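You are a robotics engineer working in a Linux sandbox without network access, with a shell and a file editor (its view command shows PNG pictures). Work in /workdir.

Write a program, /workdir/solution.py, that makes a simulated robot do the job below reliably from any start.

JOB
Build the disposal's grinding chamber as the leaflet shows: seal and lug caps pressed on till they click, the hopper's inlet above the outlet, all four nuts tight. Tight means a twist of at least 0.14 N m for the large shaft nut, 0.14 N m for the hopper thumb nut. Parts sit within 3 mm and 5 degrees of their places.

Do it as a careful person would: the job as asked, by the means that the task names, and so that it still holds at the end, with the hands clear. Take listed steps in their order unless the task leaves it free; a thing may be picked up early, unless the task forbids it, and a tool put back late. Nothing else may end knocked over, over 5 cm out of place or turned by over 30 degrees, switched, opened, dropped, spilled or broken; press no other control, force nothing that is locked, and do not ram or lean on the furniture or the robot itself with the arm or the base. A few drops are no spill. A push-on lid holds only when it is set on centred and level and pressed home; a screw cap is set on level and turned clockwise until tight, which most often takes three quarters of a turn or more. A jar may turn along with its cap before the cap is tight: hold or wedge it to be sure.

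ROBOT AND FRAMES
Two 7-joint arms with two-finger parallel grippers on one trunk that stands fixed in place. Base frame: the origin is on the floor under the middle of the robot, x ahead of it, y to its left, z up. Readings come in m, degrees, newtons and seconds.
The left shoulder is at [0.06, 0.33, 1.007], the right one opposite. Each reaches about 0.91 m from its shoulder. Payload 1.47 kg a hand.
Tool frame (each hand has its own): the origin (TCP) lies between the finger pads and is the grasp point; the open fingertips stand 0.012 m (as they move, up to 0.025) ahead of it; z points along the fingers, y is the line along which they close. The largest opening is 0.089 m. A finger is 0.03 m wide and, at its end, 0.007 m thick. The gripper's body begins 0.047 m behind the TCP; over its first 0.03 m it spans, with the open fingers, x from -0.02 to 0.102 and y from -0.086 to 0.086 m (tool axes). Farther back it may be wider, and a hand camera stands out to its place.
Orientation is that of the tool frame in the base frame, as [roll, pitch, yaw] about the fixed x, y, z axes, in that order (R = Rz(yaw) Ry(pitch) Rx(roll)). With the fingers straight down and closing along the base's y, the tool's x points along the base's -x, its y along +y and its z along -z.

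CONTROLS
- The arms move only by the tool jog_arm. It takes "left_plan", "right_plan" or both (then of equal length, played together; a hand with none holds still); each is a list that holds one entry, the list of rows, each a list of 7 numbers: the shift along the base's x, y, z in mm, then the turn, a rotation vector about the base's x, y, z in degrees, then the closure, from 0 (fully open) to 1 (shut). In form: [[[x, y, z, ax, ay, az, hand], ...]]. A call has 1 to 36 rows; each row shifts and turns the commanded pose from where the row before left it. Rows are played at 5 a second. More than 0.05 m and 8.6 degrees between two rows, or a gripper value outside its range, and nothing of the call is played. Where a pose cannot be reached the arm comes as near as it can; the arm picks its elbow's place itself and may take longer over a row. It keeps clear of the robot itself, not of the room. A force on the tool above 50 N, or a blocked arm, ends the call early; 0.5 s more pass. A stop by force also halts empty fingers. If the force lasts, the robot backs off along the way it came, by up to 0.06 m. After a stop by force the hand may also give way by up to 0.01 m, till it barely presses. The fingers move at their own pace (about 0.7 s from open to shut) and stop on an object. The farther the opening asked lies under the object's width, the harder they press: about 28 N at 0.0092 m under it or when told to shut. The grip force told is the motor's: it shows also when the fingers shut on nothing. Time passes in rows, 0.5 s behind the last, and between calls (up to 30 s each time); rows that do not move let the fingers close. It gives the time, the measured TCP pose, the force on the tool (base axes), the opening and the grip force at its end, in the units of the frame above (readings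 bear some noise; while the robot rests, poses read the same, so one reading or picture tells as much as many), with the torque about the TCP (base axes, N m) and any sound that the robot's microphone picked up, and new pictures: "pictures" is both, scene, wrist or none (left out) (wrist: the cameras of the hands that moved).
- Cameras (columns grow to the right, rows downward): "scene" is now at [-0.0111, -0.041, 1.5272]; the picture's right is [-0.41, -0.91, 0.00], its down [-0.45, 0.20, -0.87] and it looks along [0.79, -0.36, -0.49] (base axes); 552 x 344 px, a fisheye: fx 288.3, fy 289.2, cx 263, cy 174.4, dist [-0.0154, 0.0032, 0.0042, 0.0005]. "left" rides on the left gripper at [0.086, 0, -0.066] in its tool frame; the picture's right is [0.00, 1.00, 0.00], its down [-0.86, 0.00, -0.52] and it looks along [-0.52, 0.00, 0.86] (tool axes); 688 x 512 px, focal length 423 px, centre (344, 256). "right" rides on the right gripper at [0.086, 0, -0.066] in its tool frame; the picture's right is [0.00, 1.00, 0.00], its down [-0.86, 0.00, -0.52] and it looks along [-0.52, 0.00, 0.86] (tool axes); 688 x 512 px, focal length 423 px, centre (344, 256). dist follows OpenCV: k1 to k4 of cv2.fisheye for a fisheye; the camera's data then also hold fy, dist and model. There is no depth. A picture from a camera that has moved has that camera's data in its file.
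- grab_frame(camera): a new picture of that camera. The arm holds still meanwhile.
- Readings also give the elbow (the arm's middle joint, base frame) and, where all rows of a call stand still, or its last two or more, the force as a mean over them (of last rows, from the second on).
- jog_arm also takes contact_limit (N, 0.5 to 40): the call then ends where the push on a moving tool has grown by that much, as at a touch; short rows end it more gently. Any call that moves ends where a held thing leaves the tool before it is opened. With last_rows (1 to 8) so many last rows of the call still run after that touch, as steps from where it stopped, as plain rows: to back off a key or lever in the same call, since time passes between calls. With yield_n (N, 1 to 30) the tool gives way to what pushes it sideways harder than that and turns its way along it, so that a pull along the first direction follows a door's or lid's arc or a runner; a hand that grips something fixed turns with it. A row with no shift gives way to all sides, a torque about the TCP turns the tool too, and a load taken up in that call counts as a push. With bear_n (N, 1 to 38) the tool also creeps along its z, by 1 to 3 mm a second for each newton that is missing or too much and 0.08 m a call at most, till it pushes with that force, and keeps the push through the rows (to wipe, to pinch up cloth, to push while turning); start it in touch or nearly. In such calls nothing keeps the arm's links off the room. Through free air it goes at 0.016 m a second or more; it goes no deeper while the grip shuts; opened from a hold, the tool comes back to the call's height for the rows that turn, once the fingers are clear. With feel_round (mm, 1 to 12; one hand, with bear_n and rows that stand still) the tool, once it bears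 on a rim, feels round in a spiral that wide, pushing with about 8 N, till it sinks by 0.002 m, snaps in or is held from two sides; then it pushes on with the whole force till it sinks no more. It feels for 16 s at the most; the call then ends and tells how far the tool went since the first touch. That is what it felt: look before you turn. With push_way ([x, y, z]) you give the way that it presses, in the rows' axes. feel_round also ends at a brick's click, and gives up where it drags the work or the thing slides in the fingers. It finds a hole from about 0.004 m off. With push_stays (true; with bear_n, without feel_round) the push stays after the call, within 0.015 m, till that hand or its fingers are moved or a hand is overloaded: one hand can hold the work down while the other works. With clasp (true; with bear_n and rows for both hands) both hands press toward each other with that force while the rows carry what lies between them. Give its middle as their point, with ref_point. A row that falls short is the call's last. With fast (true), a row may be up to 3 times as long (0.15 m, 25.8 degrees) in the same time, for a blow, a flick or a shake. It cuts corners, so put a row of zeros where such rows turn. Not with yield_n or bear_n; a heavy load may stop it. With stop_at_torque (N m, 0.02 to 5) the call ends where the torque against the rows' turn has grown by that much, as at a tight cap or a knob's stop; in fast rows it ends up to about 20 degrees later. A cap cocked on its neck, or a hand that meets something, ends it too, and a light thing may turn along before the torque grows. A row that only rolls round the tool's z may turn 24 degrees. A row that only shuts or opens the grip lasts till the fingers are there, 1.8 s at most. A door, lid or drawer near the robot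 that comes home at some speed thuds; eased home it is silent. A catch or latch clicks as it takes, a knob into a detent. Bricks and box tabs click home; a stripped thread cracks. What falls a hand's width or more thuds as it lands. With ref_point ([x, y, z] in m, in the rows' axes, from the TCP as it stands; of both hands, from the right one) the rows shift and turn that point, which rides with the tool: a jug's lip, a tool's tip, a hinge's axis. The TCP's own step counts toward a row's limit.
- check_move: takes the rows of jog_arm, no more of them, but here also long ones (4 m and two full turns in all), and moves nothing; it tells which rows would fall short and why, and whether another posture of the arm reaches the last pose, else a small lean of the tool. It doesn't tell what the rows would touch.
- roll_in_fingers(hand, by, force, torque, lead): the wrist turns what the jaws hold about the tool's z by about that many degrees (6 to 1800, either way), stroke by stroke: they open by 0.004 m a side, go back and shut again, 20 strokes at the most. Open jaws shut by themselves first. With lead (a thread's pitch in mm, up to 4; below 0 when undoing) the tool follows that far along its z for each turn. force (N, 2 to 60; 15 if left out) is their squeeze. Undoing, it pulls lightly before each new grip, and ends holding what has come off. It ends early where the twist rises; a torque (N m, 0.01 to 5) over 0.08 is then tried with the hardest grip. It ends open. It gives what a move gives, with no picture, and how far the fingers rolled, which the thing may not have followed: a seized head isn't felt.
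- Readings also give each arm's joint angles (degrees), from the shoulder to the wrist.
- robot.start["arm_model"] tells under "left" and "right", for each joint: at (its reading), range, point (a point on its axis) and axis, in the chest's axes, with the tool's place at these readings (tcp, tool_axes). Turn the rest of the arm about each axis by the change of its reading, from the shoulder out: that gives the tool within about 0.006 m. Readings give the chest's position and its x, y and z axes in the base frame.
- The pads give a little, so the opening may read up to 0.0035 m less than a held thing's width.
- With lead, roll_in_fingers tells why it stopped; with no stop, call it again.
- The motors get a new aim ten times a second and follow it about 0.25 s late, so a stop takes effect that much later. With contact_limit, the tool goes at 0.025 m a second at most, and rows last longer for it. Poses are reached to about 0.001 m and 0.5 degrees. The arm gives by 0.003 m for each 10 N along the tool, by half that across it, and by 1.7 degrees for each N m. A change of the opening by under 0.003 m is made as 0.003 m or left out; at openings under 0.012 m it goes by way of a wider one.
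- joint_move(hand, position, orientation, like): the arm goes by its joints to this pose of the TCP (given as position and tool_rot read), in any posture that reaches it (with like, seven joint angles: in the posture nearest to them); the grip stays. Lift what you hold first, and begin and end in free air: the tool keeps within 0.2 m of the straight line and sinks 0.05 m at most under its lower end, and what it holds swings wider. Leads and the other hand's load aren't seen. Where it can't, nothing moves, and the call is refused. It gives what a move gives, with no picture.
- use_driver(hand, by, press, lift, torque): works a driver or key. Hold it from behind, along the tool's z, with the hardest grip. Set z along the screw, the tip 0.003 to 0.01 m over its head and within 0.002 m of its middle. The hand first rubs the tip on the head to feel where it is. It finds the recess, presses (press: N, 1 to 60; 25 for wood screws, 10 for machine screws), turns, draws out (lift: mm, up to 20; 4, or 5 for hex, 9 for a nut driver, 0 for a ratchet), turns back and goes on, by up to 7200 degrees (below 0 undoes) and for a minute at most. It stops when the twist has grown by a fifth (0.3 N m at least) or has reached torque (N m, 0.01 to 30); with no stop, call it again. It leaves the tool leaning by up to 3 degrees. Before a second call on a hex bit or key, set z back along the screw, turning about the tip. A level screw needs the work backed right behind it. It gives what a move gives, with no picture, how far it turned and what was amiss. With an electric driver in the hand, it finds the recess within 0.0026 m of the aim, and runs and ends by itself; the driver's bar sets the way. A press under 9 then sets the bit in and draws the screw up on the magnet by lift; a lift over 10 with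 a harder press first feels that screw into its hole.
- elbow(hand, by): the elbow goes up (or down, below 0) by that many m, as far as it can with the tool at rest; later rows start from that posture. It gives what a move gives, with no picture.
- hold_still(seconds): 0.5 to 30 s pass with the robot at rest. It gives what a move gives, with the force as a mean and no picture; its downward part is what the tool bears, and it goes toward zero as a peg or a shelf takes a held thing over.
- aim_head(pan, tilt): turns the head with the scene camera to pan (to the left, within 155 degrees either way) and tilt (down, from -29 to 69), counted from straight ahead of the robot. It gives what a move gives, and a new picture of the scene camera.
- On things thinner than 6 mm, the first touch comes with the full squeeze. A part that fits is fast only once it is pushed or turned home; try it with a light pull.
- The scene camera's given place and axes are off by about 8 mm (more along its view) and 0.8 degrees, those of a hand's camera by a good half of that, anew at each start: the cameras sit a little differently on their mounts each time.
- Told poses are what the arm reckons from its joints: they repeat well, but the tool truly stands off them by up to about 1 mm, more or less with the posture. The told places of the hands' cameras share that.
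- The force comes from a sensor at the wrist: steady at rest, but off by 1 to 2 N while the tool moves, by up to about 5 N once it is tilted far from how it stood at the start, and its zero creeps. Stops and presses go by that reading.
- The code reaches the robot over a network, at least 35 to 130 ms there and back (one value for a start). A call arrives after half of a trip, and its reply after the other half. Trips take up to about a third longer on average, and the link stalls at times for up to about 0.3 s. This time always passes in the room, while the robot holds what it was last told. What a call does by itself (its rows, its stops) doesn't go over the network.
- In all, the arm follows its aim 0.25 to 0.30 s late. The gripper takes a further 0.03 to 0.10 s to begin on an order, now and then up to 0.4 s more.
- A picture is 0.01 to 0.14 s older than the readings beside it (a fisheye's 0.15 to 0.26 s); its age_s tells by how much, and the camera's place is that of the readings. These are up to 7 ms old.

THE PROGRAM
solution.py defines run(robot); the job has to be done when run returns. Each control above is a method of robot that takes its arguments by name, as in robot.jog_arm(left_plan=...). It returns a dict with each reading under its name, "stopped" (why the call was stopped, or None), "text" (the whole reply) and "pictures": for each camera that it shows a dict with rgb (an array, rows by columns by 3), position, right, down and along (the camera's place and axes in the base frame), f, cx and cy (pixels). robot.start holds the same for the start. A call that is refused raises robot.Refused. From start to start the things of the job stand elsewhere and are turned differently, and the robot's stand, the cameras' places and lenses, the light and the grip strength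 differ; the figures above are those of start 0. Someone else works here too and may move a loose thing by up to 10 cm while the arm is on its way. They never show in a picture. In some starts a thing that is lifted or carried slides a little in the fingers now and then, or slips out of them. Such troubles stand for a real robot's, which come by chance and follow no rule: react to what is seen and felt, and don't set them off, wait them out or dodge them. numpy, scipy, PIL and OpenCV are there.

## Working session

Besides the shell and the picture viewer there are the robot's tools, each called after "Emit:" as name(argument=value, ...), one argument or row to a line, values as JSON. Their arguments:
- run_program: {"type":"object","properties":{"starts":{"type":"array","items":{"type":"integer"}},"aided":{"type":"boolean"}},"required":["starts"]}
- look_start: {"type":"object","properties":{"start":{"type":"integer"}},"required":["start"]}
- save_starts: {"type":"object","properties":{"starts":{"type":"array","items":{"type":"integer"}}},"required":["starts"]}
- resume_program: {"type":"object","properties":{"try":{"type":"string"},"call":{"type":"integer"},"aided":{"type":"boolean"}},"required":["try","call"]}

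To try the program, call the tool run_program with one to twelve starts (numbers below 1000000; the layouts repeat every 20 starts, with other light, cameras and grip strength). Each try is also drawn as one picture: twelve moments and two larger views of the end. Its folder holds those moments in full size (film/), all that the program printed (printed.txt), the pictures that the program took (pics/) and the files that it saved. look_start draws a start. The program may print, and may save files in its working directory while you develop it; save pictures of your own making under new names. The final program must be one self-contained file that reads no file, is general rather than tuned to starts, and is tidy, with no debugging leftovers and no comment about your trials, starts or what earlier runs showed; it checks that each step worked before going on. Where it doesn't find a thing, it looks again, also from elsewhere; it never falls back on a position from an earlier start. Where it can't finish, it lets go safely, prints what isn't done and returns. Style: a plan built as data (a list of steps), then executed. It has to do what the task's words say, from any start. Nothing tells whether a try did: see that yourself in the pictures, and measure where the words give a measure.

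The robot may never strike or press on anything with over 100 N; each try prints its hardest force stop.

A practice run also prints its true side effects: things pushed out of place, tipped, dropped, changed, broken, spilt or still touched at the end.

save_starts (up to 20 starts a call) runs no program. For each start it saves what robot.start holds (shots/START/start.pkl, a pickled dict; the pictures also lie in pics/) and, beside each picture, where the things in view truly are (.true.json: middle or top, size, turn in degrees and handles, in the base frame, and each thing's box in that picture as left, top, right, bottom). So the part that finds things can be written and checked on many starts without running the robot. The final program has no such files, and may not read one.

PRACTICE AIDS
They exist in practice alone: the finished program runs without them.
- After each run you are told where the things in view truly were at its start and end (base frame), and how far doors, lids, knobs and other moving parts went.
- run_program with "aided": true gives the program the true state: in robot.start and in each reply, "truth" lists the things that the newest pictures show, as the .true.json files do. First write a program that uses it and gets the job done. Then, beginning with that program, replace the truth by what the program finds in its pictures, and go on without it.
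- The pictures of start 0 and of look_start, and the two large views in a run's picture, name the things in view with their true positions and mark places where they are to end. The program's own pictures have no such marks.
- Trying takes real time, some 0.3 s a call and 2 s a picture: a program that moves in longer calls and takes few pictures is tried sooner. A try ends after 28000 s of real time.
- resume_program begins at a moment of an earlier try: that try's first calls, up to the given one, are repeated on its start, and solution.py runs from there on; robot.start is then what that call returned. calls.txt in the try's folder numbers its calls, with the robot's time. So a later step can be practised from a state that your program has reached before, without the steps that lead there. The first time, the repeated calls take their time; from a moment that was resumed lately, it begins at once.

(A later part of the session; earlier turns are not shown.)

```bash
cd /workdir && wc -l src/*.py dev/*.py && cat src/a_geometry.py src/b_catalogue.py
```

```text
   202 src/a_geometry.py
   128 src/b_catalogue.py
   149 src/c_vision.py
   146 src/d_arm.py
   218 src/e_bench.py
   166 src/f_work.py
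   300 src/g_build.py
    39 dev/ba.py
    36 dev/base.py
     4 dev/build.py
    97 dev/eng.py
    67 dev/exp.py
     4 dev/geo2.py
     8 dev/head.py
    34 dev/kin.py
    20 dev/lay.py
    58 dev/lib.py
    20 dev/m1.py
     9 dev/m2.py
    31 dev/m3.py
    27 dev/m4.py
     7 dev/m5.py
    67 dev/mock.py
    19 dev/mont.py
    23 dev/ortho.py
    15 dev/t1.py
    15 dev/t2.py
    10 dev/t3.py
    11 dev/t4.py
    21 dev/t5.py
    11 dev/t_kin.py
    10 dev/x_survey.py
  1972 total
"""Builds the grinding chamber of a waste disposal as its leaflet shows.

Every part is known by its shape and found by fitting that shape's edges to the hand cameras' pictures.
Lengths are in mm, angles in degrees, and poses are 4x4 matrices in the base frame.
"""
from copy import copy
from dataclasses import dataclass
from functools import lru_cache

import cv2
import numpy as np
from scipy.spatial.transform import Rotation

inv, norm = np.linalg.inv, np.linalg.norm
UP = np.array([0.0, 0.0, 1.0])


class Trouble(Exception):
    """Something did not go as intended."""


# ---------------------------------------------------------------- geometry

def spin(vector):
    return Rotation.from_rotvec(vector, degrees=True).as_matrix()


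def unspin(matrix):
    return Rotation.from_matrix(matrix).as_rotvec(degrees=True)


def frame(place=(0, 0, 0), axes=np.eye(3)):
    pose = np.eye(4)
    pose[:3, :3], pose[:3, 3] = axes, place
    return pose


def level(place=(0, 0, 0), yaw=0.0):
    return frame(place, spin(yaw * UP))


def shifted(pose, by):
    return frame(pose[:3, 3] + by, pose[:3, :3])


def apply(pose, points):
    return points @ pose[:3, :3].T + pose[:3, 3]


def heading(angle):
    angle = np.radians(angle)
    return np.stack([np.cos(angle), np.sin(angle), 0 * angle], -1)


def bearing(vector):
    return float(np.degrees(np.arctan2(vector[1], vector[0])))


def yaw_of(pose):
    return bearing(pose[:3, 0])


def tilt_of(pose):
    return float(np.degrees(np.arccos(np.clip(pose[2, 2], -1, 1))))


def wrap(angle, period=360):
    return (angle + period / 2) % period - period / 2


def apart(a, b):
    """Level distance between two poses."""
    return float(norm(a[:2, 3] - b[:2, 3]))


def attitude(azimuth, lean=0.0):
    """Axes of a tool that points down, its camera toward the azimuth and its fingers leaning that way."""
    return spin(azimuth * UP) @ spin([0, -lean, 0]) @ np.diag([1.0, -1.0, -1.0])


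def between(a, b, share):
    return frame(a[:3, 3] + share * (b[:3, 3] - a[:3, 3]), spin(share * unspin(b[:3, :3] @ a[:3, :3].T)) @ a[:3, :3])


class Round:
    """A tube. `show` lists its edges that can be seen: top, bottom, sides, the hole's top and its low end."""

    def __init__(self, radius, low, high, hole=0.0, at=np.eye(4), show="tbsh", rough=False):
        self.radius, self.low, self.high, self.hole = radius, low, high, hole
        self.at, self.back, self.show, self.rough = at, inv(at), show, rough

    def edges(self, eye):
        for mark, radius, z in (("t", self.radius, self.high), ("b", self.radius, self.low),
                                ("h", self.hole, self.high), ("l", self.hole, self.low)):
            if mark in self.show and radius:
                angles = np.linspace(0, 360, int(12 + 1.8 * radius), endpoint=False)
                yield radius * heading(angles) + z * UP, heading(angles + 90)
        if "s" in self.show:
            half = np.degrees(np.arccos(min(1.0, self.radius / norm(eye[:2]))))
            heights = np.linspace(self.low, self.high, 7 + int((self.high - self.low) / 4))[1:-1, None] * UP
            for side in (-half, half):
                yield self.radius * heading(bearing(eye) + side) + heights, np.tile(UP, (len(heights), 1))

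    def hides(self, points, eye, skin=0.2):
        rays = eye - points
        ends = np.clip((np.array([[self.low + skin], [self.high - skin]]) - points[:, 2]) / (rays[:, 2] + 1e-9), 0, 1)
        first, last = ends.min(0), ends.max(0)
        start, way = points[:, :2], rays[:, :2]
        nearest = np.clip(-(start * way).sum(1) / ((way * way).sum(1) + 1e-9), first, last)
        off = [norm(start + way * t[:, None], axis=1) for t in (nearest, first, last)]
        return (last > first) & (off[0] < self.radius - skin) & (np.maximum(off[1], off[2]) > self.hole + skin)

    def gap(self, points):
        off = norm(points[:, :2], axis=1)
        across = np.maximum(off - self.radius, self.hole - off) if self.hole else off - self.radius
        return np.maximum(across, np.maximum(self.low - points[:, 2], points[:, 2] - self.high))

    def skin(self):
        ring = self.radius * heading(np.linspace(0, 360, int(8 + self.radius / 2), endpoint=False))
        return np.concatenate([ring + z * UP for z in np.linspace(self.low, self.high, 3)])


class Slab:
    """A prism over a convex, counterclockwise outline. `show` lists its top and bottom edges that can be seen.

    If it is `joined` to another solid, the side that closes the outline shows no edge.
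    """

    def __init__(self, outline, low, high, at=np.eye(4), show="tb", rough=False, joined=False):
        self.joined, self.corners = joined, np.c_[np.array(outline, float), np.zeros(len(outline))]
        self.low, self.high, self.at, self.back, self.show, self.rough = low, high, at, inv(at), show, rough
        self.sides = np.roll(self.corners, -1, 0) - self.corners
        outward = np.cross(self.sides, UP) / norm(self.sides, axis=1)[:, None]
        self.normals = np.r_[outward, [UP, -UP]]
        self.offsets = np.r_[(outward * self.corners).sum(1), high, -low]

    def rim(self, spacing):
        counts = np.ceil(norm(self.sides, axis=1) / spacing).astype(int)
        counts[-1] *= not self.joined
        shares = np.concatenate([(np.arange(n) + 0.5) / n for n in counts if n])[:, None]
        sides = np.repeat(self.sides, counts, 0)
        return np.repeat(self.corners, counts, 0) + shares * sides, sides / norm(sides, axis=1)[:, None]

    def edges(self, eye):
        points, ways = self.rim(np.sqrt(norm(self.sides, axis=1).max()) / 2)
        for mark, z in (("t", self.high), ("b", self.low)):
            if mark in self.show:
                yield points + z * UP, ways

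    def hides(self, points, eye, skin=0.2):
        slopes = (eye - points) @ self.normals.T + 1e-9
        crossings = (self.offsets - skin - points @ self.normals.T) / slopes
        return np.where(slopes < 0, crossings, 0).max(1) < np.where(slopes > 0, crossings, 1).min(1).clip(None, 1)

    def gap(self, points):
        return (points @ self.normals.T - self.offsets).max(1)

    def skin(self):
        rim = np.r_[self.corners, self.rim(3 + norm(self.sides, axis=1).max() / 15)[0]]
        return np.concatenate([rim + z * UP for z in np.linspace(self.low, self.high, int(2 + (self.high - self.low) / 15))])


def box(xs, ys, zs, **more):
    (x0, x1), (y0, y1) = sorted(xs), sorted(ys)
    return Slab([(x0, y0), (x1, y0), (x1, y1), (x0, y1)], *sorted(zs), **more)


def mirrored(half):
    """The outline that has these corners, given outward along x, on either side of the x axis."""
    return [(x, -y) for x, y in half] + half[::-1]


class Shape:
    """A rigid set of solids."""

    def __init__(self, *solids):
        self.solids = solids
        self.skin = np.concatenate([apply(s.at, s.skin()) for s in solids])
        self.radius, self.size = norm(self.skin[:, :2], axis=1).max(), norm(self.skin, axis=1).max()
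        self.low, self.high = self.skin[:, 2].min(), self.skin[:, 2].max()

    def placed(self, pose):
        """Its solids, moved to a pose."""
        for solid in map(copy, self.solids):
            solid.at = pose @ solid.at
            solid.back = inv(solid.at)
            yield solid

    def edges(self, eye, rough):
        """Points and directions of the edges that face the eye; the rough ones only serve to find the shape."""
        found = [(apply(s.at, points), ways @ s.at[:3, :3].T) for s in self.solids if rough or not s.rough
                 for points, ways in s.edges(apply(s.back, eye))]
        points, ways = (np.concatenate(column) for column in zip(*found))
        open_ = ~self.hides(points, eye)
        return points[open_], ways[open_]

    def hides(self, points, eye):
        return np.any([s.hides(apply(s.back, points), apply(s.back, eye)) for s in self.solids], 0)

    def gap(self, points):
        return np.min([s.gap(apply(s.back, points)) for s in self.solids], 0)


# ---------------------------------------------------------------- the things of the job

@dataclass(eq=False)
class Grip:
    """How a kind of part is held."""
    width: float                # opening of the fingers on it
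    tips: float                 # height of the fingertips over its underside
    offset: float = 0.0         # from its axis to the wall that is pinched; 0 to hold it across
    slack: float = 10.0         # how much wider the fingers open around it
    squeeze: float = 15.0       # how far under its width they are told to shut
    lean: float = 25.0          # the most that the tool may lean
    step: float = 15.0          # the azimuths at which it can be held are multiples of this


@dataclass(eq=False)
class Kind:
    name: str
    shape: Shape
    period: float = 0.0         # the turn after which it looks the same; 0 if it is round
    hue: float | None = None    # None if it is grey or black
    face: tuple = (0, 0, 0)     # inner radius, outer radius and height of a face that shows its colour
    likes: tuple = (0,)         # turns after which it looks nearly the same
    grip: Grip | None = None


@dataclass(eq=False)
class Thing:
    kind: Kind
    pose: np.ndarray
    score: float = 0.0

    def __post_init__(self):
        self.shape = self.kind.shape

    @property
    def place(self):
        return self.pose[:3, 3]

    def gap(self, points):
        return self.shape.gap(apply(inv(self.pose), points))


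STUDS = [level(92 * heading(angle), angle) for angle in (90, 210, 330)]
PINS = [level((x, 0, 0)) for x in (-31, 31)]
FLANGE = 121.0                  # the motor's origin is the top of its flange, this far above the table
TRAY_FLOOR = 4.0
STICKS = 12.0
FINGER = 15.0                   # half of a finger's width


def ears(low, high, root):
    return [Slab(mirrored([root, (95.8, 10.5), (102.8, 4.8)]), low, high, level(yaw=yaw_of(stud)), joined=True)
            for stud in STUDS]


def pipe(radius, height, start, end):
    return Round(radius, start, end, at=frame(height * UP, spin([90, 0, 0])), show="ts", rough=True)


def mark(radius, height, at=np.eye(4)):
    """A circle that is drawn on a face."""
    return Round(radius, height - 0.01, height, at=at, show="t")


TRAY = [box((-125, 125), (-165, 165), (0, TRAY_FLOOR), show=""),
        *[box((121 * s, 124 * s), (-155, 155), (0, 11), show="t") for s in (-1, 1)],
        *[box((-115, 115), (160.5 * s, 163.5 * s), (0, 11), show="t") for s in (-1, 1)]]
RACK = np.array([-35.5, -90.0, STICKS])     # the middle of the two sticks on the hopper's tray


MOTOR = Kind("motor", Shape(
    Round(69.05, -5.8, 0, show="tb"), Round(49.17, 0, 3.55, 44.06, show="tbhl"),
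    Round(8.7, 0, 8.8), Round(6.2, 8.8, 19, show="s"), Round(6.2, 19, 39, show=""),
    Round(4, 39, 49.2, show="s"), Round(3, 49.2, 50.1, show="t"),
    *ears(-5.8, 0, (66.7, 17.5)),
    *[solid for stud in STUDS for solid in (
        Round(8.9, 0, 8, at=stud), Round(2.85, 8, 25.3, at=stud, show="s"), Round(2.1, 25.3, 26.1, at=stud, show="t"))],
    Round(64.4, -32.2, -5.8, show="b", rough=True), Round(63.3, -103.5, -32.2, show="bs", rough=True), pipe(14.3, -18, 60, 87.5),
    box((-100, 100), (-100, 100), (-FLANGE, -103.5), show="t", rough=True)), period=360, likes=(0, 120, 240))
PARTS_TRAY = Kind("parts tray", Shape(*TRAY), period=180)
HOPPER_TRAY = Kind("hopper tray", Shape(*TRAY, *[
    box((-65, 65), (y - 2.8, y + 2.8), (TRAY_FLOOR - STICKS, 0), at=level(RACK), show="t") for y in (-35, 35)]), period=180, likes=(0, 180))

SEAL = Kind("shaft seal", Shape(Round(18, 0, 9, 9.6, show="tbshl"), mark(15.5, 9), mark(12.9, 9)), hue=135, face=(10, 17.5, 9),
            grip=Grip(36, 1.5, squeeze=3.5, lean=0))
SPACER = Kind("shaft spacer", Shape(Round(13, 0, 10, 6.8, show="tbshl")), hue=218, face=(8, 12, 10),
              grip=Grip(25.5, 1.5, lean=15))
FLYWHEEL = Kind("flywheel", Shape(
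    Round(47, 0, 4), Round(14, 4, 20, 6.75, show="tbs"),
    *[solid for pin in PINS for solid in (Round(3.45, 4, 13, at=pin), Round(2.5, 13, 19, at=pin, show="ts"))],
    *[mark(2.6, 4, level(39 * heading(side + angle))) for side in (90, 270) for angle in range(-40, 41, 20)]),
    period=180, face=(16, 44, 4), grip=Grip(26.4, 5.5))
SHAFT_NUT = Kind("shaft nut", Shape(Round(13, 0, 12, 4.4)), hue=42, face=(6, 12, 12), grip=Grip(26, 1.5, lean=0))
LUG = Kind("swivel lug", Shape(Round(8.5, 0, 9, 4, show="tbshl"), Slab(mirrored([(6.2, 5.8), (15.3, 4.15)]), 0, 9, joined=True)),
           period=360, face=(5, 7.5, 9), grip=Grip(16.8, 1.5, lean=15, step=180))
CAP = Kind("lug cap", Shape(Round(7.5, 0, 10)), hue=22, face=(1, 6, 10), grip=Grip(14.8, 1.5, lean=0))
RING = Kind("grind ring", Shape(Round(54, 0, 36, 50.45, show="tbshl")), face=(51.5, 53, 36),
            grip=Grip(5.5, 24.5, offset=51.2, slack=11, lean=15))
GASKET = Kind("body gasket", Shape(Round(64, 0, 8, 55, show="tbshl")), hue=6, face=(57, 62, 8),
              grip=Grip(10.7, 4, offset=58.5, lean=0))
HOPPER = Kind("hopper", Shape(
    Round(68, 0, 5, 55, show="tbs"), Round(58.5, 5, 60, 55, show="tbs"),
    *[Round(58.5 - 4 * k, 60 + 5.75 * (k - 1), 60 + 5.75 * k, 37.8, show="") for k in (1, 2, 3, 4)],
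    Round(42.5, 83, 105, 37.8), *ears(0, 5, (65.6, 17.7)),
    *[mark(4.35, 5, stud) for stud in STUDS], pipe(10.2, 46.8, 58, 85.3)),
    period=360, face=(39, 41.5, 105), likes=(0, 120, 240), grip=Grip(85, 89, slack=4))
THUMB_NUT = Kind("thumb nut", Shape(Round(11, 0, 11.4, 3.35, show="bs"), Round(10.4, 11.4, 12, 3.35, show="th"), mark(6.5, 12)),
                 face=(4.5, 9.5, 12), grip=Grip(22, 1.5, lean=0))


def fingertips(opening):
    """How far the fingertips stand ahead of the TCP."""
    return float(np.sqrt(52 ** 2 - (opening - 20) ** 2 / 4) - 27)


@lru_cache(None)
def hand_kind(opening, whole=False):
    tip, half = fingertips(opening), opening / 2
    fingers = [solid for s in (-1, 1) for solid in (
        box((-FINGER, FINGER), (s * half, s * (half + 7)), (tip - 17, tip)),
        box((-FINGER, FINGER), (s * half, s * (half + 13)), (tip - 45, tip - 17)),
        box((-FINGER, FINGER), (s * half, s * (half + 26)), (tip - 58, tip - 45)),
        box((-FINGER, FINGER), (s * half, s * max(64, half + 42)), (-75, tip - 58)))]
    body = [box((-20, 26), (-52, 52), (-110, -47)), Round(42, -300, -110),
            box((-57, -20), (-22, 22), (-122, -78)), box((72, 104), (-17, 17), (-100, -60))]
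    return Kind("hand", Shape(*fingers, *(body if whole else [])))
```

```bash
cd /workdir && cat src/c_vision.py src/d_arm.py
```

```text
# ---------------------------------------------------------------- vision

class View:
    """A picture, with the camera's pose corrected by the error of its mount."""

    def __init__(self, picture, mount=np.eye(4), hand=None):
        axes = Rotation.from_matrix(np.array([picture[name] for name in ("right", "down", "along")]).T).as_matrix()
        self.told, self.mount, self.hand = frame(1000 * np.array(picture["position"]), axes), mount, hand
        self.focal = np.array([picture["f"], picture.get("fy", picture["f"])])
        self.centre = np.array([picture["cx"], picture["cy"]]) - 0.5
        self.fisheye = picture.get("dist")
        self.rgb = np.asarray(picture["rgb"], np.float32)
        self.image = cv2.GaussianBlur(np.log(self.rgb + 25), (0, 0), 0.7)

    @property
    def pose(self):
        return self.told @ self.mount

    @property
    def eye(self):
        return self.pose[:3, 3]

    def project(self, points):
        seen = apply(inv(self.pose), points)
        flat = seen[..., :2] / np.maximum(seen[..., 2:], 1.0)
        if self.fisheye is not None:
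            off = norm(flat, axis=-1, keepdims=True) + 1e-9
            angle = np.arctan(off)
            flat = flat / off * angle * np.polyval([*self.fisheye[::-1], 1], angle ** 2)
        return flat * self.focal + self.centre

    def within(self, pixels, border=4):
        return ((pixels > border) & (pixels < np.array(self.rgb.shape[1::-1]) - 1 - border)).all(-1)

    def shows(self, points, others):
        """Which of the points lie in the picture and behind nothing."""
        shown = self.within(self.project(points))
        for thing in [*others, *([self.hand] if self.hand else [])]:
            back = inv(thing.pose)
            if shown.any():
                shown[shown] = ~thing.shape.hides(apply(back, points[shown]), apply(back, self.eye))
        return shown

    def sample(self, image, pixels, how=cv2.INTER_LINEAR):
        return cv2.remap(image, pixels.astype(np.float32), None, how, borderMode=cv2.BORDER_REPLICATE)

    def colours(self, grid):
        """Hue, saturation and brightness at a grid of points."""
        return cv2.split(cv2.cvtColor(self.sample(self.rgb, self.project(grid)) / 255, cv2.COLOR_RGB2HSV))

    def nearest_edges(self, points, ways, width):
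        """For each point of an edge: the edge's normal in the picture, the pixel where it shows, and how clearly."""
        pixels = self.project(points)
        along = self.project(points + 0.1 * ways) - pixels
        along /= norm(along, axis=1)[:, None] + 1e-12
        normals = along[:, ::-1] * [-1, 1]
        steps = np.arange(-np.ceil(2.5 * width) - 1.5, np.ceil(2.5 * width) + 1.6, 0.5)
        lines = pixels[:, None] + normals[:, None] * steps[:, None]
        profile = sum(self.sample(self.image, lines + side * along[:, None], cv2.INTER_CUBIC) for side in (-1, 0, 1)) / 3
        slope = norm(profile[:, 2:] - profile[:, :-2], axis=2) / np.sqrt(3)
        before, here, after, steps = slope[:, :-2], slope[:, 1:-1], slope[:, 2:], steps[2:-2]
        clear = ((here >= before) & (here > after)) * here ** 2 / (here ** 2 + 0.02 ** 2)
        best = np.arange(len(points)), (clear * here ** 0.3 * np.exp(-0.5 * (steps / (1.3 * width)) ** 2)).argmax(1)
        fine = 0.25 * (before[best] - after[best]) / (before[best] - 2 * here[best] + after[best] - 1e-9)
        return normals, pixels + normals * (steps[best[1]] + fine.clip(-0.5, 0.5))[:, None], clear[best]

    def edge_map(self, grid):
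        """Edges on a level grid of points, as vectors of twice their direction, at most 1 long."""
        pixels = self.project(grid)
        spacing = norm(pixels[len(grid) // 2, len(grid) // 2] - pixels[len(grid) // 2, len(grid) // 2 - 1])
        image = self.sample(cv2.GaussianBlur(self.image, (0, 0), 0.3 + 0.35 * spacing), pixels)
        dx, dy = (cv2.Sobel(image, -1, *order, scale=1 / 8) for order in ((0, 1), (1, 0)))
        doubled = np.stack([(dy * dy - dx * dx).mean(2), -2 * (dx * dy).mean(2)], -1)
        doubled *= (self.within(pixels) / (norm(doubled, axis=2) + 0.025 ** 2))[..., None].astype(np.float32)
        return doubled


def fit(kind, pose, views, slack, others=(), widths=(3, 2, 1.5, 1, 1), axes=np.eye(3), mount_slack=0.0, rough=False):
    """Moves a shape until its edges lie on those of the pictures, and tells how well they do.

    `slack` is the expected error of the pose along and about the given axes; `mount_slack` is that of
    the camera's mount, which is corrected in the views.
    """
    spread = np.r_[slack, np.zeros(6) + mount_slack] + 1e-4
    total, score = np.zeros(12), 0.0
    for width in widths:
        slopes, misses, weights, count = [], [], [], 0
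        for view in views:
            points, ways = kind.shape.edges(apply(inv(pose), view.eye), rough)
            points, ways = apply(pose, points), ways @ pose[:3, :3].T
            shown = view.shows(points, others)
            count += len(points)
            if shown.any():
                points, camera = points[shown], view.pose[:3, :3]
                normals, found, clear = view.nearest_edges(points, ways[shown], width)
                pixels = view.project(points)
                push = np.stack([((view.project(points + 0.01 * e) - pixels) * normals).sum(1) * 100 for e in np.eye(3)], 1)
                slopes.append(np.c_[push @ axes, np.radians(np.cross(points - pose[:3, 3], push) @ axes),
                                    -push @ camera, -np.radians(np.cross(points - view.eye, push) @ camera)])
                misses.append(((pixels - found) * normals).sum(1))
                weights.append(clear)
        if not slopes:
            return Thing(kind, pose)
        slopes, misses, weights = np.concatenate(slopes), np.concatenate(misses), np.concatenate(weights)
        step = np.zeros(12)
        for _ in range(5):
            trust = slopes.T * weights / (1 + ((misses + slopes @ step) / (0.6 * width)) ** 2) / max(1, width) ** 2
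            step = -np.linalg.solve(trust @ slopes + np.diag(spread ** -2), trust @ misses + total * spread ** -2)
        total += step
        pose = frame(pose[:3, 3] + axes @ step[:3], spin(axes @ step[3:6]) @ pose[:3, :3])
        for view in views:
            view.mount = view.mount @ frame(step[6:9], spin(step[9:]))
        score = (weights * (abs(misses + slopes @ step) < 1)).sum() / max(len(misses), 0.2 * count)
    return Thing(kind, pose, float(score))


def search(kind, view, centre, reach, yaws=None, count=1):
    """The likeliest poses of an upright thing within `reach` of a point, at that point's height."""
    shape = kind.shape
    cell = float(np.clip(norm(view.eye - centre) / view.focal[0] * (1 + shape.radius / 100), 0.7, 4))
    if yaws is None:
        yaws = np.arange(0, kind.period, np.degrees(2 * cell / shape.radius)) if kind.period else [0.0]
    half, pad = int(reach / cell) + 1, int(shape.radius / cell) + 2
    line = np.arange(-half - pad, half + pad + 1) * cell
    grid = np.stack(np.meshgrid(line, line, [0.0], indexing="ij"), -1)[:, :, 0] + centre
    edges_at = lru_cache(None)(lambda height: np.moveaxis(view.edge_map(grid + height * UP), 2, 0).copy())
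    size = 2 * half + 1
    best, best_yaw = np.full((size, size), -1, np.float32), np.zeros((size, size))
    for yaw in yaws:
        pose = level(centre, yaw)
        points, ways = shape.edges(apply(inv(pose), view.eye), True)
        chosen = np.flatnonzero(abs(ways[:, 2]) < 0.01)
        chosen = chosen[np.linspace(0, len(chosen) - 1, min(len(chosen), 160)).astype(int)]
        total = np.zeros((size, size), np.float32)
        for point, way in zip(points[chosen] @ pose[:3, :3].T, ways[chosen] @ pose[:3, :3].T):
            i, j = np.round(point[:2] / cell).astype(int) + pad
            window = edges_at(round(point[2]))[:, i:i + size, j:j + size]
            total += window[0] * np.float32(way[0] ** 2 - way[1] ** 2) + window[1] * np.float32(2 * way[0] * way[1])
        better = total / len(chosen) > best
        best[better], best_yaw[better] = total[better] / len(chosen), yaw
    poses, room = [], int(min(shape.radius, 12) / cell)
    for _ in range(count):
        i, j = np.unravel_index(best.argmax(), best.shape)
        if best[i, j] > 0.05:
            poses.append(level(grid[i + pad, j + pad], best_yaw[i, j]))
        best[max(0, i - room):i + room + 1, max(0, j - room):j + room + 1] = -1
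    return poses


# ---------------------------------------------------------------- an arm

FULL_OPENING = 89.0
CAMERA = np.array([86.0, 0.0, -66.0])           # in the tool frame
SIGHT = np.array([-0.43, 0.0, 0.903])           # the line of sight that passes just over the fingers
WRIST = np.array([0.0, 0.0, -265.0])
ROLL_LIMIT = 168.0
ROWS = 36


class Arm:
    def __init__(self, robot, side):
        self.robot, self.side, self.readings = robot, side, robot.start
        model = robot.start["arm_model"][side]
        chest = frame(1000 * np.array(robot.start["chest position"]), np.array(robot.start["chest axes"]).T)
        self.zero, self.limits = np.array(model["at"]), np.array(model["range"])
        self.axes = np.array(model["axis"]) @ chest[:3, :3].T
        self.axes /= norm(self.axes, axis=1)[:, None]
        self.pivots = apply(chest, 1000 * np.array(model["point"]))
        self.tool = chest @ frame(1000 * np.array(model["tcp"]), spin(unspin(np.array(model["tool_axes"]).T)))
        self.shoulder = self.pivots[1]
        self.outward = np.sign(self.shoulder[1])
        self.swivel = 20.0 if side == "right" else 0.0      # keeps the right elbow off the wall cabinet
        self.asked = self.opening
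        self.mount, self.calibrated = np.eye(4), False
        self.load, self.hold = None, np.eye(4)              # the part in the fingers and its pose in the tool frame

    # readings

    def reading(self, name):
        return np.array(self.readings[f"{self.side}_{name}"], float)

    @property
    def pose(self):
        return frame(1000 * self.reading("position"), Rotation.from_euler("xyz", self.reading("tool_rot"), degrees=True).as_matrix())

    @property
    def opening(self):
        return 1000 * float(self.reading("opening"))

    def heard(self, *sounds):
        return any(sound in line for line in self.readings["text"].splitlines() if "heard" in line for sound in sounds)

    # kinematics

    def forward(self, joints):
        turned, moved = np.tile(np.eye(3), (len(joints), 1, 1)), np.zeros((len(joints), 3))
        axes, pivots = [], []
        for axis, pivot, angles in zip(self.axes, self.pivots, (joints - self.zero).T):
            axes.append(turned @ axis)
            pivots.append(turned @ pivot + moved)
            turned = turned @ spin(angles[:, None] * axis)
            moved = pivots[-1] - turned @ pivot
        return turned @ self.tool[:3, :3], turned @ self.tool[:3, 3] + moved, np.stack(axes, 1), np.stack(pivots, 1)

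    def solve(self, poses):
        """Joint angles for the tool poses, and whether each is reached."""
        poses = np.reshape(poses, (-1, 4, 4))
        way = poses[:, :3, 3] - self.shoulder
        joints = np.tile([0, 10, self.swivel, 100, 0, 70, 0.0], (len(poses), 1))
        joints[:, 0] = np.sign(self.axes[0, 2]) * np.degrees(np.arctan2(way[:, 1], way[:, 0])) - self.swivel
        turned, _, axes, _ = self.forward(joints)
        camera = np.einsum("nji,nj->ni", turned, poses[:, :3, 0])
        joints[:, 6] = np.degrees(np.arctan2(camera[:, 1], camera[:, 0])) * np.sign((axes[:, 6] * turned[:, :, 2]).sum(1))
        free, lever = [0, 1, 3, 4, 5, 6], 250.0
        for _ in range(25):
            turned, place, axes, pivots = self.forward(joints)
            error = np.c_[poses[:, :3, 3] - place, lever * np.radians(unspin(poses[:, :3, :3] @ turned.transpose(0, 2, 1)))]
            slopes = np.concatenate([np.cross(axes, place[:, None] - pivots), lever * axes], 2)[:, free]
            step = np.linalg.solve(slopes @ slopes.transpose(0, 2, 1) + 100 * np.eye(6), slopes @ error[..., None])[..., 0]
            joints[:, free] += np.degrees(step * np.minimum(1, 0.4 / (abs(step).max(1, keepdims=True) + 1e-9)))
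            joints[:, 6] = wrap(joints[:, 6])
            joints[:, :6] = joints[:, :6].clip(self.limits[:6, 0] + 3, self.limits[:6, 1] - 3)
            joints[:, 3] = joints[:, 3].clip(30)
        return joints, (norm(error, axis=1) < 0.5) & (abs(joints[:, 6]) < ROLL_LIMIT)

    def reaches(self, poses):
        return self.solve(poses)[1]

    def radial(self, point):
        return bearing(point - self.shoulder)

    def drawn_in(self, pose):
        """The pose, or the nearest one toward the shoulder that can be reached."""
        poses = [shifted(pose, -by * heading(self.radial(pose[:3, 3]))) for by in range(0, 300, 10)]
        reached = self.reaches(poses)
        if not reached.any():
            raise Trouble(f"the {self.side} arm can't get there")
        return poses[reached.argmax()]

    # motion

    def call(self, control, **arguments):
        try:
            self.readings = getattr(self.robot, control)(**arguments)
        except self.robot.Refused as refusal:
            raise Trouble(f"{control} was refused: {refusal}") from None
        if self.load:
            self.load.pose = self.pose @ self.hold
        return self.readings["stopped"]

    def row(self, shift=(0, 0, 0), turn=(0, 0, 0), opening=None):
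        opening = self.asked if opening is None else opening
        return [float(value) for value in (*shift, *turn, np.clip(1 - opening / FULL_OPENING, 0, 1))]

    def play(self, rows, **options):
        """Plays the rows, and tells why they were stopped, if they were."""
        for first in range(0, len(rows), ROWS):
            if stopped := self.call("jog_arm", **{f"{self.side}_plan": [rows[first:first + ROWS]]}, **options):
                return stopped
        return None

    def rows_to(self, goal, step):
        shift, turn = goal[:3, 3] - self.pose[:3, 3], unspin(goal[:3, :3] @ self.pose[:3, :3].T)
        count = int(max(norm(shift) / step, norm(turn) / 8)) + 1
        return [self.row(shift / count, turn / count)] * count

    def glide(self, goal, step=22.0):
        """Goes straight to the pose through free air."""
        if stopped := self.play(self.rows_to(goal, step)):
            raise Trouble(stopped)

    def rise(self, height, step=12.0):
        self.glide(shifted(self.pose, height * UP), step)

    def feel(self, goal, step=2.0, limit=4.0):
        """Goes straight toward the pose, and tells whether it touched something."""
        return bool(self.play(self.rows_to(goal, step), contact_limit=limit))

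    def swing(self, goal):
        joints = self.solve(goal)[0][0]
        angles = Rotation.from_matrix(goal[:3, :3]).as_euler("xyz", degrees=True)
        if stopped := self.call("joint_move", hand=self.side, position=(goal[:3, 3] / 1000).tolist(),
                                orientation=angles.tolist(), like=joints.tolist()):
            raise Trouble(stopped)

    def open_to(self, opening):
        self.asked = float(np.clip(opening, 0, FULL_OPENING))
        self.play([self.row()])

    def look(self):
        self.call("hold_still", seconds=0.5)
        picture = self.robot.grab_frame(camera=self.side)["pictures"][self.side]
        return View(picture, self.mount, Thing(hand_kind(round(self.opening)), self.pose))
```

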